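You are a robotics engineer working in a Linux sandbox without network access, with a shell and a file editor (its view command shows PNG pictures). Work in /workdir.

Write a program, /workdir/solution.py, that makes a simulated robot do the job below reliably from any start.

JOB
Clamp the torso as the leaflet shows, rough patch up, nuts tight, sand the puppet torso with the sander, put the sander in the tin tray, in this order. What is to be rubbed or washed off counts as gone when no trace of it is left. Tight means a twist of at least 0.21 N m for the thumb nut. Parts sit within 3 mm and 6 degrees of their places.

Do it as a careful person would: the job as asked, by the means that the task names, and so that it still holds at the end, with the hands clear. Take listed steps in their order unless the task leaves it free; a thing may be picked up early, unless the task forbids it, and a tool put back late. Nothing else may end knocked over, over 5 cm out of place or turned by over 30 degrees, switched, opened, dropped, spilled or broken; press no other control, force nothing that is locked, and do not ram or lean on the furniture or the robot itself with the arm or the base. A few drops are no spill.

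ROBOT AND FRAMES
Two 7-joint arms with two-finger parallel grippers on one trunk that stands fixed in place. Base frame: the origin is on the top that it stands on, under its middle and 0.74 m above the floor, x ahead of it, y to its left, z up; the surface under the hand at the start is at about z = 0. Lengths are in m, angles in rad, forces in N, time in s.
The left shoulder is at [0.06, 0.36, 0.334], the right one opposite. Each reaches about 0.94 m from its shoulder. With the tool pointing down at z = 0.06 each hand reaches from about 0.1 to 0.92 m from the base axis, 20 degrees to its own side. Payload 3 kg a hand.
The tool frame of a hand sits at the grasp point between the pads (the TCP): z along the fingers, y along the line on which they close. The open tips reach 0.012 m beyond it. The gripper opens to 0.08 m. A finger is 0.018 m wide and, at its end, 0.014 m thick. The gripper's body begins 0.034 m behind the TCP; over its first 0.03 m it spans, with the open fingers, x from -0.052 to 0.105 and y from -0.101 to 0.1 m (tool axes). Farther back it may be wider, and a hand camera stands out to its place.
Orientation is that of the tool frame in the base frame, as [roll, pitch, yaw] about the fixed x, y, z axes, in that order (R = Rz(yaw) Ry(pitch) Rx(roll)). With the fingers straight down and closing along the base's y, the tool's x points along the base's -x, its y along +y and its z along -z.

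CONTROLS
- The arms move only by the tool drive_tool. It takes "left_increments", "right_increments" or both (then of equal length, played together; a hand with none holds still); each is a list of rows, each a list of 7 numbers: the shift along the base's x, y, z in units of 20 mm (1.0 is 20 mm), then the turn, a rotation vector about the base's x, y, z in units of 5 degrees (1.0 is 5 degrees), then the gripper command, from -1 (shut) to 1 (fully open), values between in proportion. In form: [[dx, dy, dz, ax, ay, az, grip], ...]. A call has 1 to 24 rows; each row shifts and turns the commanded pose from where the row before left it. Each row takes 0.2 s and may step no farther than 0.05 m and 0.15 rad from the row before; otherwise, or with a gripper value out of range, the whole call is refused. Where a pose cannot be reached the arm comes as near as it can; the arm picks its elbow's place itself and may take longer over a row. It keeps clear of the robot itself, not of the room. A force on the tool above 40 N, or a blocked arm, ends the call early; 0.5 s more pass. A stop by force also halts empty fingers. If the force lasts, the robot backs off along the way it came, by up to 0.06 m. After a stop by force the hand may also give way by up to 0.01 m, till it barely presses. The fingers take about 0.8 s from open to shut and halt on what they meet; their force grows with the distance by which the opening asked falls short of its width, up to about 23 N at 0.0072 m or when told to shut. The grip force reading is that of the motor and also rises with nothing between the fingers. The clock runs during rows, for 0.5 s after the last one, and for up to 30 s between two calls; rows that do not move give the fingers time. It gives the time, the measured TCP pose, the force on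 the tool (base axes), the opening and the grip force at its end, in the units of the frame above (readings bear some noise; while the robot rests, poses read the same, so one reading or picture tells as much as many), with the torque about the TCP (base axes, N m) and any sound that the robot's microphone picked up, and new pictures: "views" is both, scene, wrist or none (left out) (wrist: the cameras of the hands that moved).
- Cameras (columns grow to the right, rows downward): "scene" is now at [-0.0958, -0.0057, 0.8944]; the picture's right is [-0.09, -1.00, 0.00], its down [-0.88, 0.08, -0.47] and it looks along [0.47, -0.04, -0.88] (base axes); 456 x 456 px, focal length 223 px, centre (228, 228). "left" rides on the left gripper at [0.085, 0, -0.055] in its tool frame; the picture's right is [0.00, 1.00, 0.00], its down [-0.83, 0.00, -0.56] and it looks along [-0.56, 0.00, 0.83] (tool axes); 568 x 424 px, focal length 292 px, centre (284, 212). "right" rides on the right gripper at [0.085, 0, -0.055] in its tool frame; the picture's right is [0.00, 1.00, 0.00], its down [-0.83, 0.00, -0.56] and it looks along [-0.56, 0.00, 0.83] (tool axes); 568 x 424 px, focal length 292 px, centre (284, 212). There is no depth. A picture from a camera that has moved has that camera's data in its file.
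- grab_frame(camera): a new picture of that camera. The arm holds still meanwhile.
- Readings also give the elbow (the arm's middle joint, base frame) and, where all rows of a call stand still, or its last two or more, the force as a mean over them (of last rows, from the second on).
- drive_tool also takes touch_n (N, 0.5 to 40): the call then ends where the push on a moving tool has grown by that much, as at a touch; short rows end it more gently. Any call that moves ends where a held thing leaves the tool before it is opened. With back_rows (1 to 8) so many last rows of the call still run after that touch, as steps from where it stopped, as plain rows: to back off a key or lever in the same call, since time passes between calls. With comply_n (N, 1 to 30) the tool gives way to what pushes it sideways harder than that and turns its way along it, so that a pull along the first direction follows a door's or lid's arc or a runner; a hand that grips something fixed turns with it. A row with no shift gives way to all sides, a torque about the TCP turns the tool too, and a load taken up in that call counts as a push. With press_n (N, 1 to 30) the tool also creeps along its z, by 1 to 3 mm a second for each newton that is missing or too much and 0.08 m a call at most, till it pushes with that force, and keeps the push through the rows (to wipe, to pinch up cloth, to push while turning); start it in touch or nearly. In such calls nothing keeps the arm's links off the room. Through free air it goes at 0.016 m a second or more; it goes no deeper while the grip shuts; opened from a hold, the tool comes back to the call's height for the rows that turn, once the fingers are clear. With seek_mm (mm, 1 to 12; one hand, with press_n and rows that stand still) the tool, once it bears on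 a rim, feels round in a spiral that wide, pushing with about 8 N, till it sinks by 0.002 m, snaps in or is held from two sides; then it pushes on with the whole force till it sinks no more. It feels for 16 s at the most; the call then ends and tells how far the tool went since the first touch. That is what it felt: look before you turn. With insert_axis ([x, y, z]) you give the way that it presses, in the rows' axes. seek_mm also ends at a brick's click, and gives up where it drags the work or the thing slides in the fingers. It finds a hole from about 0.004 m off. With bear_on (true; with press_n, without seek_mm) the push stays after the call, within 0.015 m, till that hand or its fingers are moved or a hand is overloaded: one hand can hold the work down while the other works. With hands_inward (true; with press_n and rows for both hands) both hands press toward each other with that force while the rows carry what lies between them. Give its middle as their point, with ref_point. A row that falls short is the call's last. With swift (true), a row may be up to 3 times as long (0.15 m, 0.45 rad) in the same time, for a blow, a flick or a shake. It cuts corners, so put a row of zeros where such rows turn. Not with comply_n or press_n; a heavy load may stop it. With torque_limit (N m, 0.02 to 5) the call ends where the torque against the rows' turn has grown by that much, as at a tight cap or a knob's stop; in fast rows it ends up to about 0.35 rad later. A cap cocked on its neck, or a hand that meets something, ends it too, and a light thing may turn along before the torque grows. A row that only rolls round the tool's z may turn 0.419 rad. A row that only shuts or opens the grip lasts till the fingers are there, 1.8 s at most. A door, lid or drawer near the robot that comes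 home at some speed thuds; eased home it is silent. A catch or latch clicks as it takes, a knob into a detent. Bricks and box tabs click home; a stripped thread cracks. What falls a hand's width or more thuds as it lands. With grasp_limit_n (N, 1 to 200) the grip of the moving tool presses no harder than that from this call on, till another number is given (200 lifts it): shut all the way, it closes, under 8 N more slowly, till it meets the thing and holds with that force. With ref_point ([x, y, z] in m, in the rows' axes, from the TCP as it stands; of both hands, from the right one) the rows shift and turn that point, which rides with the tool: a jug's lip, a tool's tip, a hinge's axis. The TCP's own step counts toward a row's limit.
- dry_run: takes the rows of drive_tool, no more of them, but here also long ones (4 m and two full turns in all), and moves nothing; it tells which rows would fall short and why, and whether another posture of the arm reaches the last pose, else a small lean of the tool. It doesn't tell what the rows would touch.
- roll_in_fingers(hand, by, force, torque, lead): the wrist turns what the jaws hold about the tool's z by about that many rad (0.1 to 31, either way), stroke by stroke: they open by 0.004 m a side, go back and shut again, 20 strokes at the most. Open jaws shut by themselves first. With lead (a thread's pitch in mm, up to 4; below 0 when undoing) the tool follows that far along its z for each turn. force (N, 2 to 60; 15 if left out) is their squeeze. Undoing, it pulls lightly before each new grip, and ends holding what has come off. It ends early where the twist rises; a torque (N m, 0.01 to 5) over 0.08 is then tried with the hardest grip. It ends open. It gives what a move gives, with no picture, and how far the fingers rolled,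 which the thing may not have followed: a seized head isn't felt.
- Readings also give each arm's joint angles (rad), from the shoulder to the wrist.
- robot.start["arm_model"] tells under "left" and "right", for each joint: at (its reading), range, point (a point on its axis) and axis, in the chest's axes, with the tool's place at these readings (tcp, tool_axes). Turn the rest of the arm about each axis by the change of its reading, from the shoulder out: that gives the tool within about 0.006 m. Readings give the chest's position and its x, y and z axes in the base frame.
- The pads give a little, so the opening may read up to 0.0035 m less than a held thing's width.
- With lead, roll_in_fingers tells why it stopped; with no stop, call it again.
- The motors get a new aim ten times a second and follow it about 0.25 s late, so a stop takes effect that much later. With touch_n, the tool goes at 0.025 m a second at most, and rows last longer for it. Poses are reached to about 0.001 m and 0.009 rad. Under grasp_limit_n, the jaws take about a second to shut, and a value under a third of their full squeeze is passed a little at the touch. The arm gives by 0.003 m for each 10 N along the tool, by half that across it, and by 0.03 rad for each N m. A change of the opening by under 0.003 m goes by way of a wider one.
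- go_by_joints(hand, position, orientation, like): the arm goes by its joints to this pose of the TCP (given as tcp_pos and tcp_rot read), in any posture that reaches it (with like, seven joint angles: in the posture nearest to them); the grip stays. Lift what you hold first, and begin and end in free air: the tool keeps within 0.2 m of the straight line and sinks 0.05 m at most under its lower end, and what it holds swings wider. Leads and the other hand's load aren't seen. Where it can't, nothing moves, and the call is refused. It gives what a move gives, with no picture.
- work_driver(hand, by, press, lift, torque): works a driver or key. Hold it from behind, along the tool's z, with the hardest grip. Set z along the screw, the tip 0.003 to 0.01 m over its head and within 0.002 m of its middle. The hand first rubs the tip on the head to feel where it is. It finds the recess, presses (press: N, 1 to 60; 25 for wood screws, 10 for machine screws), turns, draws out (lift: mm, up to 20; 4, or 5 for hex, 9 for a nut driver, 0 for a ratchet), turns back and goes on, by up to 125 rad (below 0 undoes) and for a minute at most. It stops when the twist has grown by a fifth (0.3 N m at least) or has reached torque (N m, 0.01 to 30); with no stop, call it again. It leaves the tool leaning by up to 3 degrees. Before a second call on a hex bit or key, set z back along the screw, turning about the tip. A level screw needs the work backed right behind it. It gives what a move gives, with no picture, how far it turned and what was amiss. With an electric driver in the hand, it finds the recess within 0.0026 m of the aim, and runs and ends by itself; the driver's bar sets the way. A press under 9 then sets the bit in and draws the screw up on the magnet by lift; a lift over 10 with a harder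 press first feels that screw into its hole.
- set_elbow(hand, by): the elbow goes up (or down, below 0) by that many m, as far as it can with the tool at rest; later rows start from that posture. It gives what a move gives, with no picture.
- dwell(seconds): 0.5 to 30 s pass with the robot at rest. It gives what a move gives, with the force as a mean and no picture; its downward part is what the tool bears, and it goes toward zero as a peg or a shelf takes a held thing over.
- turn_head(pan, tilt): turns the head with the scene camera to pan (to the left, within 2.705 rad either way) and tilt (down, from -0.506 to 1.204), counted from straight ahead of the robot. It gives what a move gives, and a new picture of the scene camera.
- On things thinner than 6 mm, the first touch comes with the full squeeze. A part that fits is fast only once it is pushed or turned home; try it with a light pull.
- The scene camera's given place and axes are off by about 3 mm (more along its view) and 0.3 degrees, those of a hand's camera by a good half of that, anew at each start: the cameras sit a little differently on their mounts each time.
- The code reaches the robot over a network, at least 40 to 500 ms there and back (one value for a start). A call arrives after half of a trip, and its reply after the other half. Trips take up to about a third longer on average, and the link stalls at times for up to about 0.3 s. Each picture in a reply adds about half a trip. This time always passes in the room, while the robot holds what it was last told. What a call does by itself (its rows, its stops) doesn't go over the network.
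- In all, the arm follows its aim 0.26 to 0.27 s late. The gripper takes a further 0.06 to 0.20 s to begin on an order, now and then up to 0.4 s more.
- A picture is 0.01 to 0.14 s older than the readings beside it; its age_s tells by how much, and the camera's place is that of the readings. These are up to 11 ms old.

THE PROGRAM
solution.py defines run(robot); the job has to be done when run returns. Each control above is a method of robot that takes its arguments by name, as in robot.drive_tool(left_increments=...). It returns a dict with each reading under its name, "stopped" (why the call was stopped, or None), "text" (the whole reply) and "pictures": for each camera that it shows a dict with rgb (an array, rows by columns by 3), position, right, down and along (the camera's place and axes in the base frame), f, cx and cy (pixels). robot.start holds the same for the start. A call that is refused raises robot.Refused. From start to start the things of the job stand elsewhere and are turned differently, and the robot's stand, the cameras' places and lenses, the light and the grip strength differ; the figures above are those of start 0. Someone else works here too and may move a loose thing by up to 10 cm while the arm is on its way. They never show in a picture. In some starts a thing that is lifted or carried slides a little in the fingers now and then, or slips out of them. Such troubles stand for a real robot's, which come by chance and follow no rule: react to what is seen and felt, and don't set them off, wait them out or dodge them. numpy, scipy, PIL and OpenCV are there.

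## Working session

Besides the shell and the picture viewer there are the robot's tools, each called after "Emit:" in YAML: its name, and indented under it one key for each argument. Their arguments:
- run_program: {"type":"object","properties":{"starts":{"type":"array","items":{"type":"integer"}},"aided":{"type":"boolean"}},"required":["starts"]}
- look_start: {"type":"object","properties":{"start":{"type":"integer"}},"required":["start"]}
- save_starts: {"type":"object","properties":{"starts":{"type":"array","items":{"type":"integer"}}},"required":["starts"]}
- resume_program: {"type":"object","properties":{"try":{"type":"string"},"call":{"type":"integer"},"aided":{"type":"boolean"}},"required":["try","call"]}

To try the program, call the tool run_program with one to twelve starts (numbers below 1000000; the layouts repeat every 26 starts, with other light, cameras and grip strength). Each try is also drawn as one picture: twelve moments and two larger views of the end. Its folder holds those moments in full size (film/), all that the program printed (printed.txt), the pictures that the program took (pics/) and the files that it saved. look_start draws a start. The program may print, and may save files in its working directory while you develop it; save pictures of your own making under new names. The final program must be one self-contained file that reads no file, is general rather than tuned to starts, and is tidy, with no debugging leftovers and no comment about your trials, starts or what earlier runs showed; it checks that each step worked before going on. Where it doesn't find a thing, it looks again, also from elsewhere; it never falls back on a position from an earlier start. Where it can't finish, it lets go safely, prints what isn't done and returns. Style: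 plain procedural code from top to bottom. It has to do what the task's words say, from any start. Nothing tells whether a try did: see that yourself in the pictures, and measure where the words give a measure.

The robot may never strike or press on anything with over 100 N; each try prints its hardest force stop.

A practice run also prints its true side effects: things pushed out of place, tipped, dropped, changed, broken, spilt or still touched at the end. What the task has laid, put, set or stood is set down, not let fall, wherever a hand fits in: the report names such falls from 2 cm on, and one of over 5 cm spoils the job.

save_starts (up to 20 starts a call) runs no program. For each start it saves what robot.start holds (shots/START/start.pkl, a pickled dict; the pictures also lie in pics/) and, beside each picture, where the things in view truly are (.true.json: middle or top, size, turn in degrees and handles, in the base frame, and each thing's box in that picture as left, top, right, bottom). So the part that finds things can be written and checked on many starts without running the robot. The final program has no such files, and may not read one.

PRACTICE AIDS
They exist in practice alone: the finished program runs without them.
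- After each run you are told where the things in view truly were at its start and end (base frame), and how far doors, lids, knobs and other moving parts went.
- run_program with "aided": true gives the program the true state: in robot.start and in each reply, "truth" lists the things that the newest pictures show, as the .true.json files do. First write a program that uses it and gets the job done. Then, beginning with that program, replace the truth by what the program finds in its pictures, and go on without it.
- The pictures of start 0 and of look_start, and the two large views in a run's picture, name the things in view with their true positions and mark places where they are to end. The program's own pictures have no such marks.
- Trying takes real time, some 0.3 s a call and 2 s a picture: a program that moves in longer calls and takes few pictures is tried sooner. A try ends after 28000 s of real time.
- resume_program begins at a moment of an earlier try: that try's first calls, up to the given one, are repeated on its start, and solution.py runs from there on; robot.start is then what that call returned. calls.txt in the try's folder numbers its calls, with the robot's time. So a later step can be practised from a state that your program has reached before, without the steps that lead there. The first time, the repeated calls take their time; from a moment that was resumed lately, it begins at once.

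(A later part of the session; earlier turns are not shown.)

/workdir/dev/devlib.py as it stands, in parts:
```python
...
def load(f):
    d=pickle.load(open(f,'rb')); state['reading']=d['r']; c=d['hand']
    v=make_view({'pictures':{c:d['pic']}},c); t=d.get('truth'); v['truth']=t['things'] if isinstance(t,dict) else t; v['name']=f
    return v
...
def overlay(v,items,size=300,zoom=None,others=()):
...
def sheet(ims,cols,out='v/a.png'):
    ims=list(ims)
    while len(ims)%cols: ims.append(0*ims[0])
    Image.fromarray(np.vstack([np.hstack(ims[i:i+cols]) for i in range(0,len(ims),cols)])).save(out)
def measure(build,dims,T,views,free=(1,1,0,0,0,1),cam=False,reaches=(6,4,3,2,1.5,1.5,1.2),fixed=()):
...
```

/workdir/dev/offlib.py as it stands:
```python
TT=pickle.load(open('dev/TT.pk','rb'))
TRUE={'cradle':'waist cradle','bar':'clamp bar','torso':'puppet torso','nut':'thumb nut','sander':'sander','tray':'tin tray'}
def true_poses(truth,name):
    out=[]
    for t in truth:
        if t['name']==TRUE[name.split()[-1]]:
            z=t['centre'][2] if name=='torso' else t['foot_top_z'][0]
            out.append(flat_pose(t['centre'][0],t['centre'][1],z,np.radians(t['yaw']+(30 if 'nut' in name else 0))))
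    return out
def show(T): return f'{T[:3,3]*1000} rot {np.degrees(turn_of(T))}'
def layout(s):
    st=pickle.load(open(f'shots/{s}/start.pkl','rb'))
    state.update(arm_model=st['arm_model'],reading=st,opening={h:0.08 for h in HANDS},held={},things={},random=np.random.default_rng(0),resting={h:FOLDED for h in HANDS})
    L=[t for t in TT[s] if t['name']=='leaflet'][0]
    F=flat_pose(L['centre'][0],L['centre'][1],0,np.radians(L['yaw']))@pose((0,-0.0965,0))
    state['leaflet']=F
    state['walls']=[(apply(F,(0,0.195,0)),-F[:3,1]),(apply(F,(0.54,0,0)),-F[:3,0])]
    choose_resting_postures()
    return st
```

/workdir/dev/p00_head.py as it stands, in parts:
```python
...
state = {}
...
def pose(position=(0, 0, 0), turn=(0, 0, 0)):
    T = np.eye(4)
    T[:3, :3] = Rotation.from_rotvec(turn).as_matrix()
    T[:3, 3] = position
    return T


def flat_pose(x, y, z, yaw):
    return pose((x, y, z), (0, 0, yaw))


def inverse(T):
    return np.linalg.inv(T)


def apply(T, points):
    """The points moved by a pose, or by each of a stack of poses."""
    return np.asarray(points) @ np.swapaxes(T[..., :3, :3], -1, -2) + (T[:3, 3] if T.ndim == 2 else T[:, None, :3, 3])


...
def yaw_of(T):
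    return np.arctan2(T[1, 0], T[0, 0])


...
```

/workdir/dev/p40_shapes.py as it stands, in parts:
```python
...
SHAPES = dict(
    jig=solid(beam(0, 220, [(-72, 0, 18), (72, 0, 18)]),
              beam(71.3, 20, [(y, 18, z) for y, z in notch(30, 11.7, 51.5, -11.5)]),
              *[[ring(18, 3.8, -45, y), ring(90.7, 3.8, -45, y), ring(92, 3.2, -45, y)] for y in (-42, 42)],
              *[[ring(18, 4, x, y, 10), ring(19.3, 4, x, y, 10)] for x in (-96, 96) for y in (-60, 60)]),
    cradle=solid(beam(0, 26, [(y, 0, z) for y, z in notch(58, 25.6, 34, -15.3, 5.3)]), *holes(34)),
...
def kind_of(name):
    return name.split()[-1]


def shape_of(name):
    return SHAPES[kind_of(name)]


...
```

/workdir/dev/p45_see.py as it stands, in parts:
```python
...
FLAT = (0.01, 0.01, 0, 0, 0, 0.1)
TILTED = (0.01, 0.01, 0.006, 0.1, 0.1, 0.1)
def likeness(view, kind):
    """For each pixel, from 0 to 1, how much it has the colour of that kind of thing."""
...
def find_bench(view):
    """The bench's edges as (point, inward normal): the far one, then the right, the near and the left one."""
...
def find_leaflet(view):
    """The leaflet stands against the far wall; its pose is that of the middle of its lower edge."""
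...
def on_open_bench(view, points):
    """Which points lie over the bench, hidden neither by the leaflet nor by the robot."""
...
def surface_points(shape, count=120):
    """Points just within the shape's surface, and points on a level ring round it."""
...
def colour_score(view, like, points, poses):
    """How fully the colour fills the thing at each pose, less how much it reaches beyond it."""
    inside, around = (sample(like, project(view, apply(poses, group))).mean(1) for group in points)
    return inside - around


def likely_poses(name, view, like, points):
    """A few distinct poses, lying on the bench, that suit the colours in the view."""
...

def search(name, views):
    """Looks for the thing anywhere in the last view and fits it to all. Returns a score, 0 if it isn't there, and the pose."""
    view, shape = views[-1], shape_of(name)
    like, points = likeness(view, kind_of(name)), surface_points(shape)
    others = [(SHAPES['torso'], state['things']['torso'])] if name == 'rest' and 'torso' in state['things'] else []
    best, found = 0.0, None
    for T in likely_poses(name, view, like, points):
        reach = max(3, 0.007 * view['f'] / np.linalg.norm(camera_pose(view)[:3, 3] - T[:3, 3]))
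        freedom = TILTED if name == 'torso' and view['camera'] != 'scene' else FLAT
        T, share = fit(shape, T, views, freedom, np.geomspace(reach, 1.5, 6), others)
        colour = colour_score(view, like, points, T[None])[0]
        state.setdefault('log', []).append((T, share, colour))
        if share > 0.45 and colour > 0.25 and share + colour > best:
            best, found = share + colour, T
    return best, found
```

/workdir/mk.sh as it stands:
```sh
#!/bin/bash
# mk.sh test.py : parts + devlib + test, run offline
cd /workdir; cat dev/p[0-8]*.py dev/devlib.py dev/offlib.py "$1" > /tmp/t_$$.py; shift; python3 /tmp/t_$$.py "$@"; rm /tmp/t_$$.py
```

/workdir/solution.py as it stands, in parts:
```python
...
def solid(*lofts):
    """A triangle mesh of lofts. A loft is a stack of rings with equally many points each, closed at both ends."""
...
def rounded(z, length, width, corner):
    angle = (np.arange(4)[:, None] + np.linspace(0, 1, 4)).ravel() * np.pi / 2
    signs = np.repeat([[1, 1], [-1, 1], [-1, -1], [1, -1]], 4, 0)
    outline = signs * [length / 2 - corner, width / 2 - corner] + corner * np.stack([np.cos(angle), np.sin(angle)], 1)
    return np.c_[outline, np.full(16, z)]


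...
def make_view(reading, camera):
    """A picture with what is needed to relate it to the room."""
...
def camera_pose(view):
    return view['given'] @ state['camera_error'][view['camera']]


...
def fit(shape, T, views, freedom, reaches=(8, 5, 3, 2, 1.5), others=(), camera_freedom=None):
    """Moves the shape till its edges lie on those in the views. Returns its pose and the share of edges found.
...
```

View /workdir/v/a0.png

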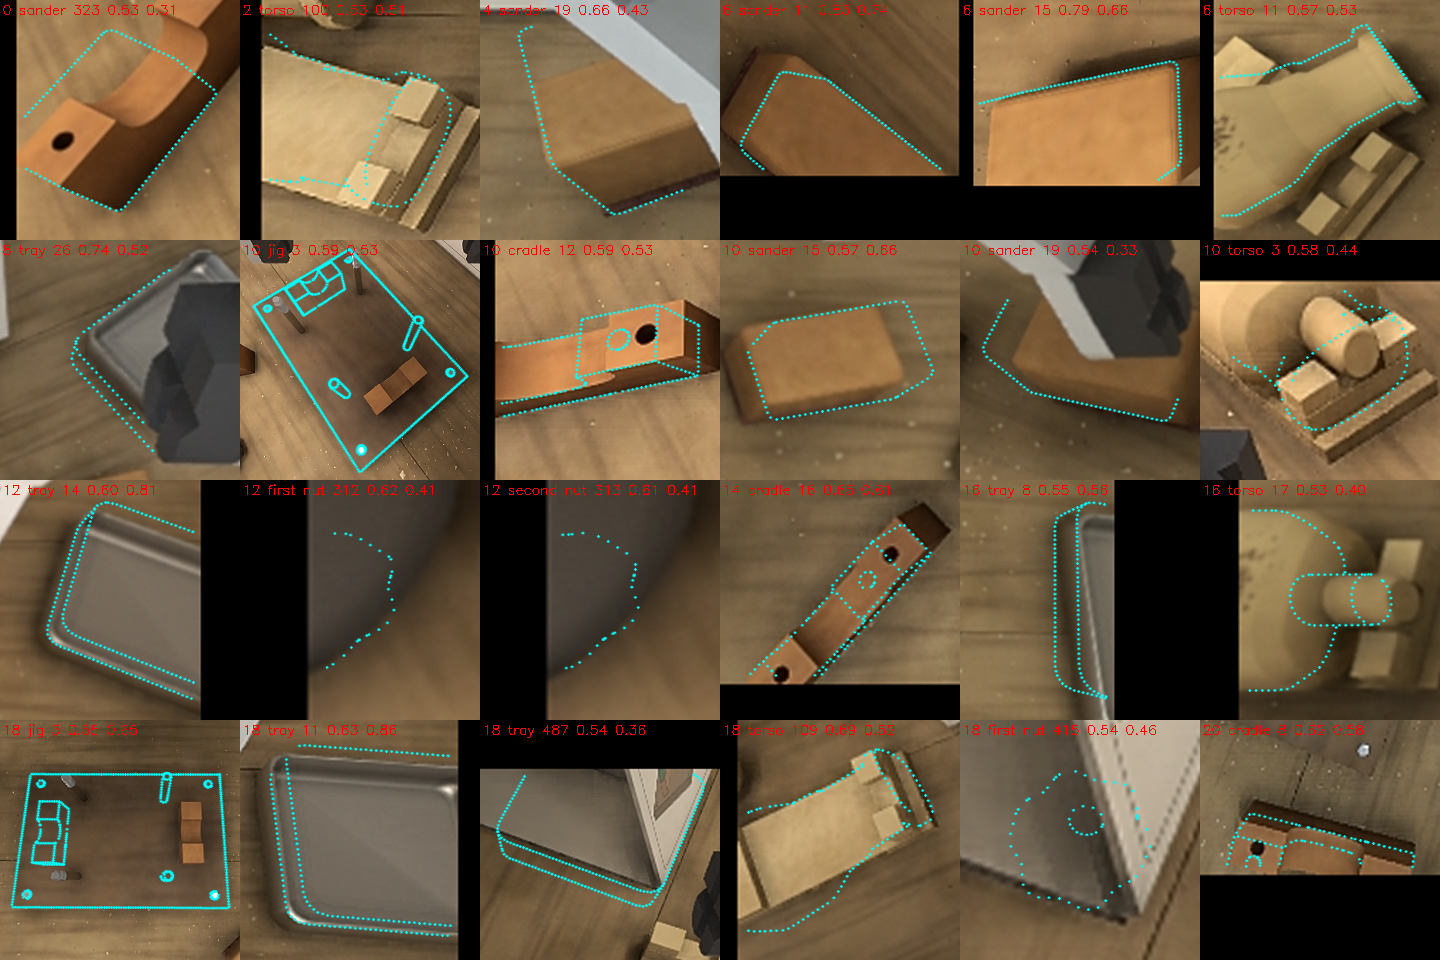

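```bash
cd /workdir && python3 - <<'EOF'
s=open('dev/p45_see.py').read()
a=s.index("def search(")
s=s[:a]+'''def search(name, view, expected=None):
    """Looks for the thing anywhere in the view. Returns how well it was seen, from 0 to 1, and its pose."""
    shape = shape_of(name)
    like, points = likeness(view, kind_of(name)), surface_points(shape)
    others = [(SHAPES['torso'], state['things']['torso'])] if name == 'rest' and 'torso' in state['things'] else []

    def rate(T):
        reach = max(3, 0.009 * view['f'] / np.linalg.norm(camera_pose(view)[:3, 3] - T[:3, 3]))
        T, share = fit(shape, T, [view], TILTED if name == 'torso' else FLAT, np.geomspace(reach, 1.5, 7), others)
        colour = colour_score(view, like, points, T[None])[0]
        return share * min(1, colour / 0.4) * min(1, 0.15 + on_open_bench(view, apply(T, points[0])).mean()), T

    guesses = [*likely_poses(name, view, like, points), *([] if expected is None else [expected])]
    best = max(map(rate, guesses), key=lambda result: result[0], default=(0, None))
    if 0.3 < best[0] < 0.9:
        nudges = [flat_pose(*nudge) for nudge in ((0.013, 0, 0, 0), (-0.013, 0, 0, 0), (0, 0.013, 0, 0), (0, -0.013, 0, 0), (0, 0, 0, np.pi))]
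        best = max([best, *(rate(best[1] @ nudge) for nudge in nudges)], key=lambda result: result[0])
    return best
'''
open('dev/p45_see.py','w').write(s)
EOF
cat > dev/t28.py <<'EOF'
def build(L,W,r,h,l,w): return solid([rounded(0,l,w,r-2),rounded(h-1,L-1,W-1,r),rounded(h,L,W,r)])
dims=dict(L=125,W=110,r=12,h=18,l=121,w=106)
for s in (2,4,5,6,7,8,10,12):
    state['camera_error']={c:np.eye(4) for c in ('left','right','scene')}
    v=load(glob.glob(f'runs/008_start{s}/tray*.pkl')[0])
    measure(build,dims,true_poses(v['truth'],'tray')[0],[v],fixed=('h',))
EOF
./mk.sh dev/t28.py | cut -c1-200
cat > dev/t26.py <<'EOF'
import sys
ims=[]; S={}
NAMES=['jig','cradle','bar','sander','tray','torso','rest','first nut','second nut']
TRUE['rest']='torso rest'
for s in eval(sys.argv[1]):
    st=layout(s); state['camera_error']={c:np.eye(4) for c in ('left','right','scene')}
    v=make_view(st,'scene'); state['edges']=find_bench(v); state['leaflet']=find_leaflet(v)
    d=glob.glob(f'runs/00[789]_start{s}')[-1] if s not in (1,3) else f'runs/007_start{s}'
    V=[load(f) for f in sorted(glob.glob(d+'/*.pkl')) if any(k in f for k in ('over','jigA_left','jigB_right','torso1a','torso0a','torso2a','tray','torso3a','torso4a','torso5a'))]; out=[]; t=time.time()
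    for n in NAMES:
        best=(0,None)
        for v in V:
            sc,T=search(n,v); tr=true_poses(v['truth'],n) if n!='jig' else []
            if sc<0.4: continue
            if n=='jig': e=np.linalg.norm((inverse(state['leaflet'])@T)[:2,3]-[0,-0.18])*100; a=np.degrees(yaw_of(inverse(state['leaflet'])@T))/4
            else:
                P=min(tr+true_poses(TT[s],n),key=lambda P:np.linalg.norm(P[:2,3]-T[:2,3])); sym=360 if n in('torso','rest') else 60 if 'nut' in n else 180
                e=np.linalg.norm(P[:2,3]-T[:2,3])*1000; a=(np.degrees(yaw_of(inverse(P)@T))+sym/2)%sym-sym/2
            ok=bool(e<8 and (abs(a)<7 or 'nut' in n)); S.setdefault((kind_of(n),ok),[]).append(sc)
            if not ok and sc>0.53: ims.append(cv2.putText(overlay(v,[(shape_of(n),T)],size=240),f"{s} {n} {e:.0f} {sc:.2f}",(2,14),0,0.45,(255,0,0),1))
            if sc>best[0]: best=(sc,T,ok,e,a)
        if best[1] is None: out.append(n[:3]+' MISS'); continue
        state['things'][n]=best[1]
        if not best[2]: out.append(f'{n[:3]} BAD {best[3]:.0f} {best[4]:.0f} {best[0]:.2f}')
    print(s,len(V),round(time.time()-t),' | '.join(out),end='  ;  ')
print()
for k in sorted(S): print(k,len(S[k]),np.percentile(S[k],[0,10,25,50,90,100]).round(2).tolist())
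if ims: sheet(ims[:24],6,f'v/a{sys.argv[2]}.png')
EOF
(./mk.sh dev/t26.py "range(0,26,2)" 0 > /tmp/o0 2>&1 &  ./mk.sh dev/t26.py "range(1,26,2)" 1 > /tmp/o1 2>&1; wait); cat /tmp/o0 /tmp/o1
```

```text
{'L': 122.49, 'W': 107.21, 'r': 10.31, 'h': 18.0, 'l': 121.0, 'w': 106.0} pose [ 0.466  -0.3064  0.    ] [  0.       0.     -87.1756] med 0.09 share 0.95
{'L': 123.21, 'W': 108.57, 'r': 10.85, 'h': 18.0, 'l': 121.0, 'w': 106.0} pose [ 0.5061 -0.4138  0.    ] [  -0.       -0.     -130.3213] med 0.13 share 0.99
{'L': 120.15, 'W': 107.1, 'r': 9.61, 'h': 18.0, 'l': 121.0, 'w': 106.0} pose [ 0.616  -0.3346  0.    ] [  0.       0.     -78.9272] med 0.07 share 0.97
{'L': 122.16, 'W': 107.2, 'r': 16.86, 'h': 18.0, 'l': 121.0, 'w': 106.0} pose [ 0.4388 -0.3436  0.    ] [  -0.       -0.     -120.4946] med 0.1 share 0.95
{'L': 124.15, 'W': 106.89, 'r': 10.22, 'h': 18.0, 'l': 121.0, 'w': 106.0} pose [ 0.4858 -0.3979  0.    ] [  0.       0.     -22.5228] med 0.1 share 0.96
{'L': 122.68, 'W': 107.74, 'r': 11.14, 'h': 18.0, 'l': 121.0, 'w': 106.0} pose [ 0.4098 -0.5715  0.    ] [  0.       0.     -86.4711] med 0.1 share 1.0
{'L': 123.69, 'W': 110.84, 'r': 10.84, 'h': 18.0, 'l': 121.0, 'w': 106.0} pose [ 0.339 -0.328  0.   ] [  0.      0.    -52.648] med 0.14 share 0.96
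{'L': 122.89, 'W': 108.05, 'r': 10.41, 'h': 18.0, 'l': 121.0, 'w': 106.0} pose [ 0.5827 -0.2943  0.    ] [  0.       0.     -79.5867] med 0.09 share 1.0
0 5 23   ;  2 5 22   ;  4 5 18   ;  6 5 23 res MISS  ;  8 5 30   ;  10 5 27   ;  12 5 28   ;  14 5 21 sec MISS  ;  16 5 19   ;  18 5 25   ;  20 5 22   ;  22 5 23 res BAD 79 161 0.47  ;  24 5 27   ;  
('bar', True) 24 [0.43, 0.69, 0.77, 0.89, 0.96, 1.0]
('cradle', False) 2 [0.48, 0.49, 0.5, 0.51, 0.53, 0.54]
('cradle', True) 28 [0.41, 0.47, 0.57, 0.86, 0.99, 1.0]
('jig', True) 40 [0.53, 0.66, 0.69, 0.79, 0.88, 0.96]
('nut', False) 2 [0.41, 0.41, 0.42, 0.42, 0.43, 0.43]
('nut', True) 59 [0.52, 0.91, 0.97, 1.0, 1.0, 1.0]
('rest', False) 7 [0.46, 0.47, 0.49, 0.54, 0.62, 0.65]
('rest', True) 17 [0.62, 0.62, 0.66, 0.73, 0.83, 0.9]
('sander', False) 2 [0.41, 0.42, 0.43, 0.44, 0.46, 0.46]
('sander', True) 38 [0.54, 0.77, 0.82, 0.95, 1.0, 1.0]
('torso', False) 6 [0.41, 0.41, 0.41, 0.44, 0.49, 0.5]
('torso', True) 16 [0.82, 0.84, 0.94, 0.95, 0.98, 0.98]
('tray', False) 3 [0.52, 0.52, 0.53, 0.54, 0.58, 0.59]
('tray', True) 32 [0.43, 0.55, 0.6, 0.76, 0.92, 0.97]
1 3 15 san MISS | tra BAD 9 1 0.67 | res MISS  ;  3 3 15   ;  5 5 20   ;  7 5 21   ;  9 5 29   ;  11 4 22   ;  13 4 23 tra BAD 8 0 0.61  ;  15 5 29 res BAD 24 180 0.53  ;  17 5 22   ;  19 5 19   ;  21 5 23   ;  23 5 22   ;  25 5 22   ;  
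('bar', True) 21 [0.56, 0.62, 0.71, 0.78, 1.0, 1.0]
('cradle', False) 1 [0.51, 0.51, 0.51, 0.51, 0.51, 0.51]
('cradle', True) 21 [0.41, 0.51, 0.66, 0.84, 0.95, 0.99]
('jig', True) 38 [0.59, 0.65, 0.71, 0.79, 0.91, 0.96]
('nut', False) 1 [0.49, 0.49, 0.49, 0.49, 0.49, 0.49]
('nut', True) 53 [0.54, 0.81, 0.9, 0.95, 1.0, 1.0]
('rest', False) 10 [0.45, 0.46, 0.48, 0.49, 0.53, 0.56]
('rest', True) 17 [0.45, 0.53, 0.63, 0.69, 0.83, 0.92]
('sander', False) 3 [0.45, 0.45, 0.46, 0.46, 0.59, 0.62]
('sander', True) 34 [0.47, 0.72, 0.86, 0.9, 1.0, 1.0]
('torso', False) 4 [0.41, 0.41, 0.41, 0.43, 0.54, 0.57]
('torso', True) 13 [0.88, 0.93, 0.93, 0.94, 0.97, 0.99]
('tray', False) 6 [0.44, 0.45, 0.5, 0.64, 0.73, 0.77]
('tray', True) 23 [0.52, 0.54, 0.64, 0.77, 0.95, 1.0]
```

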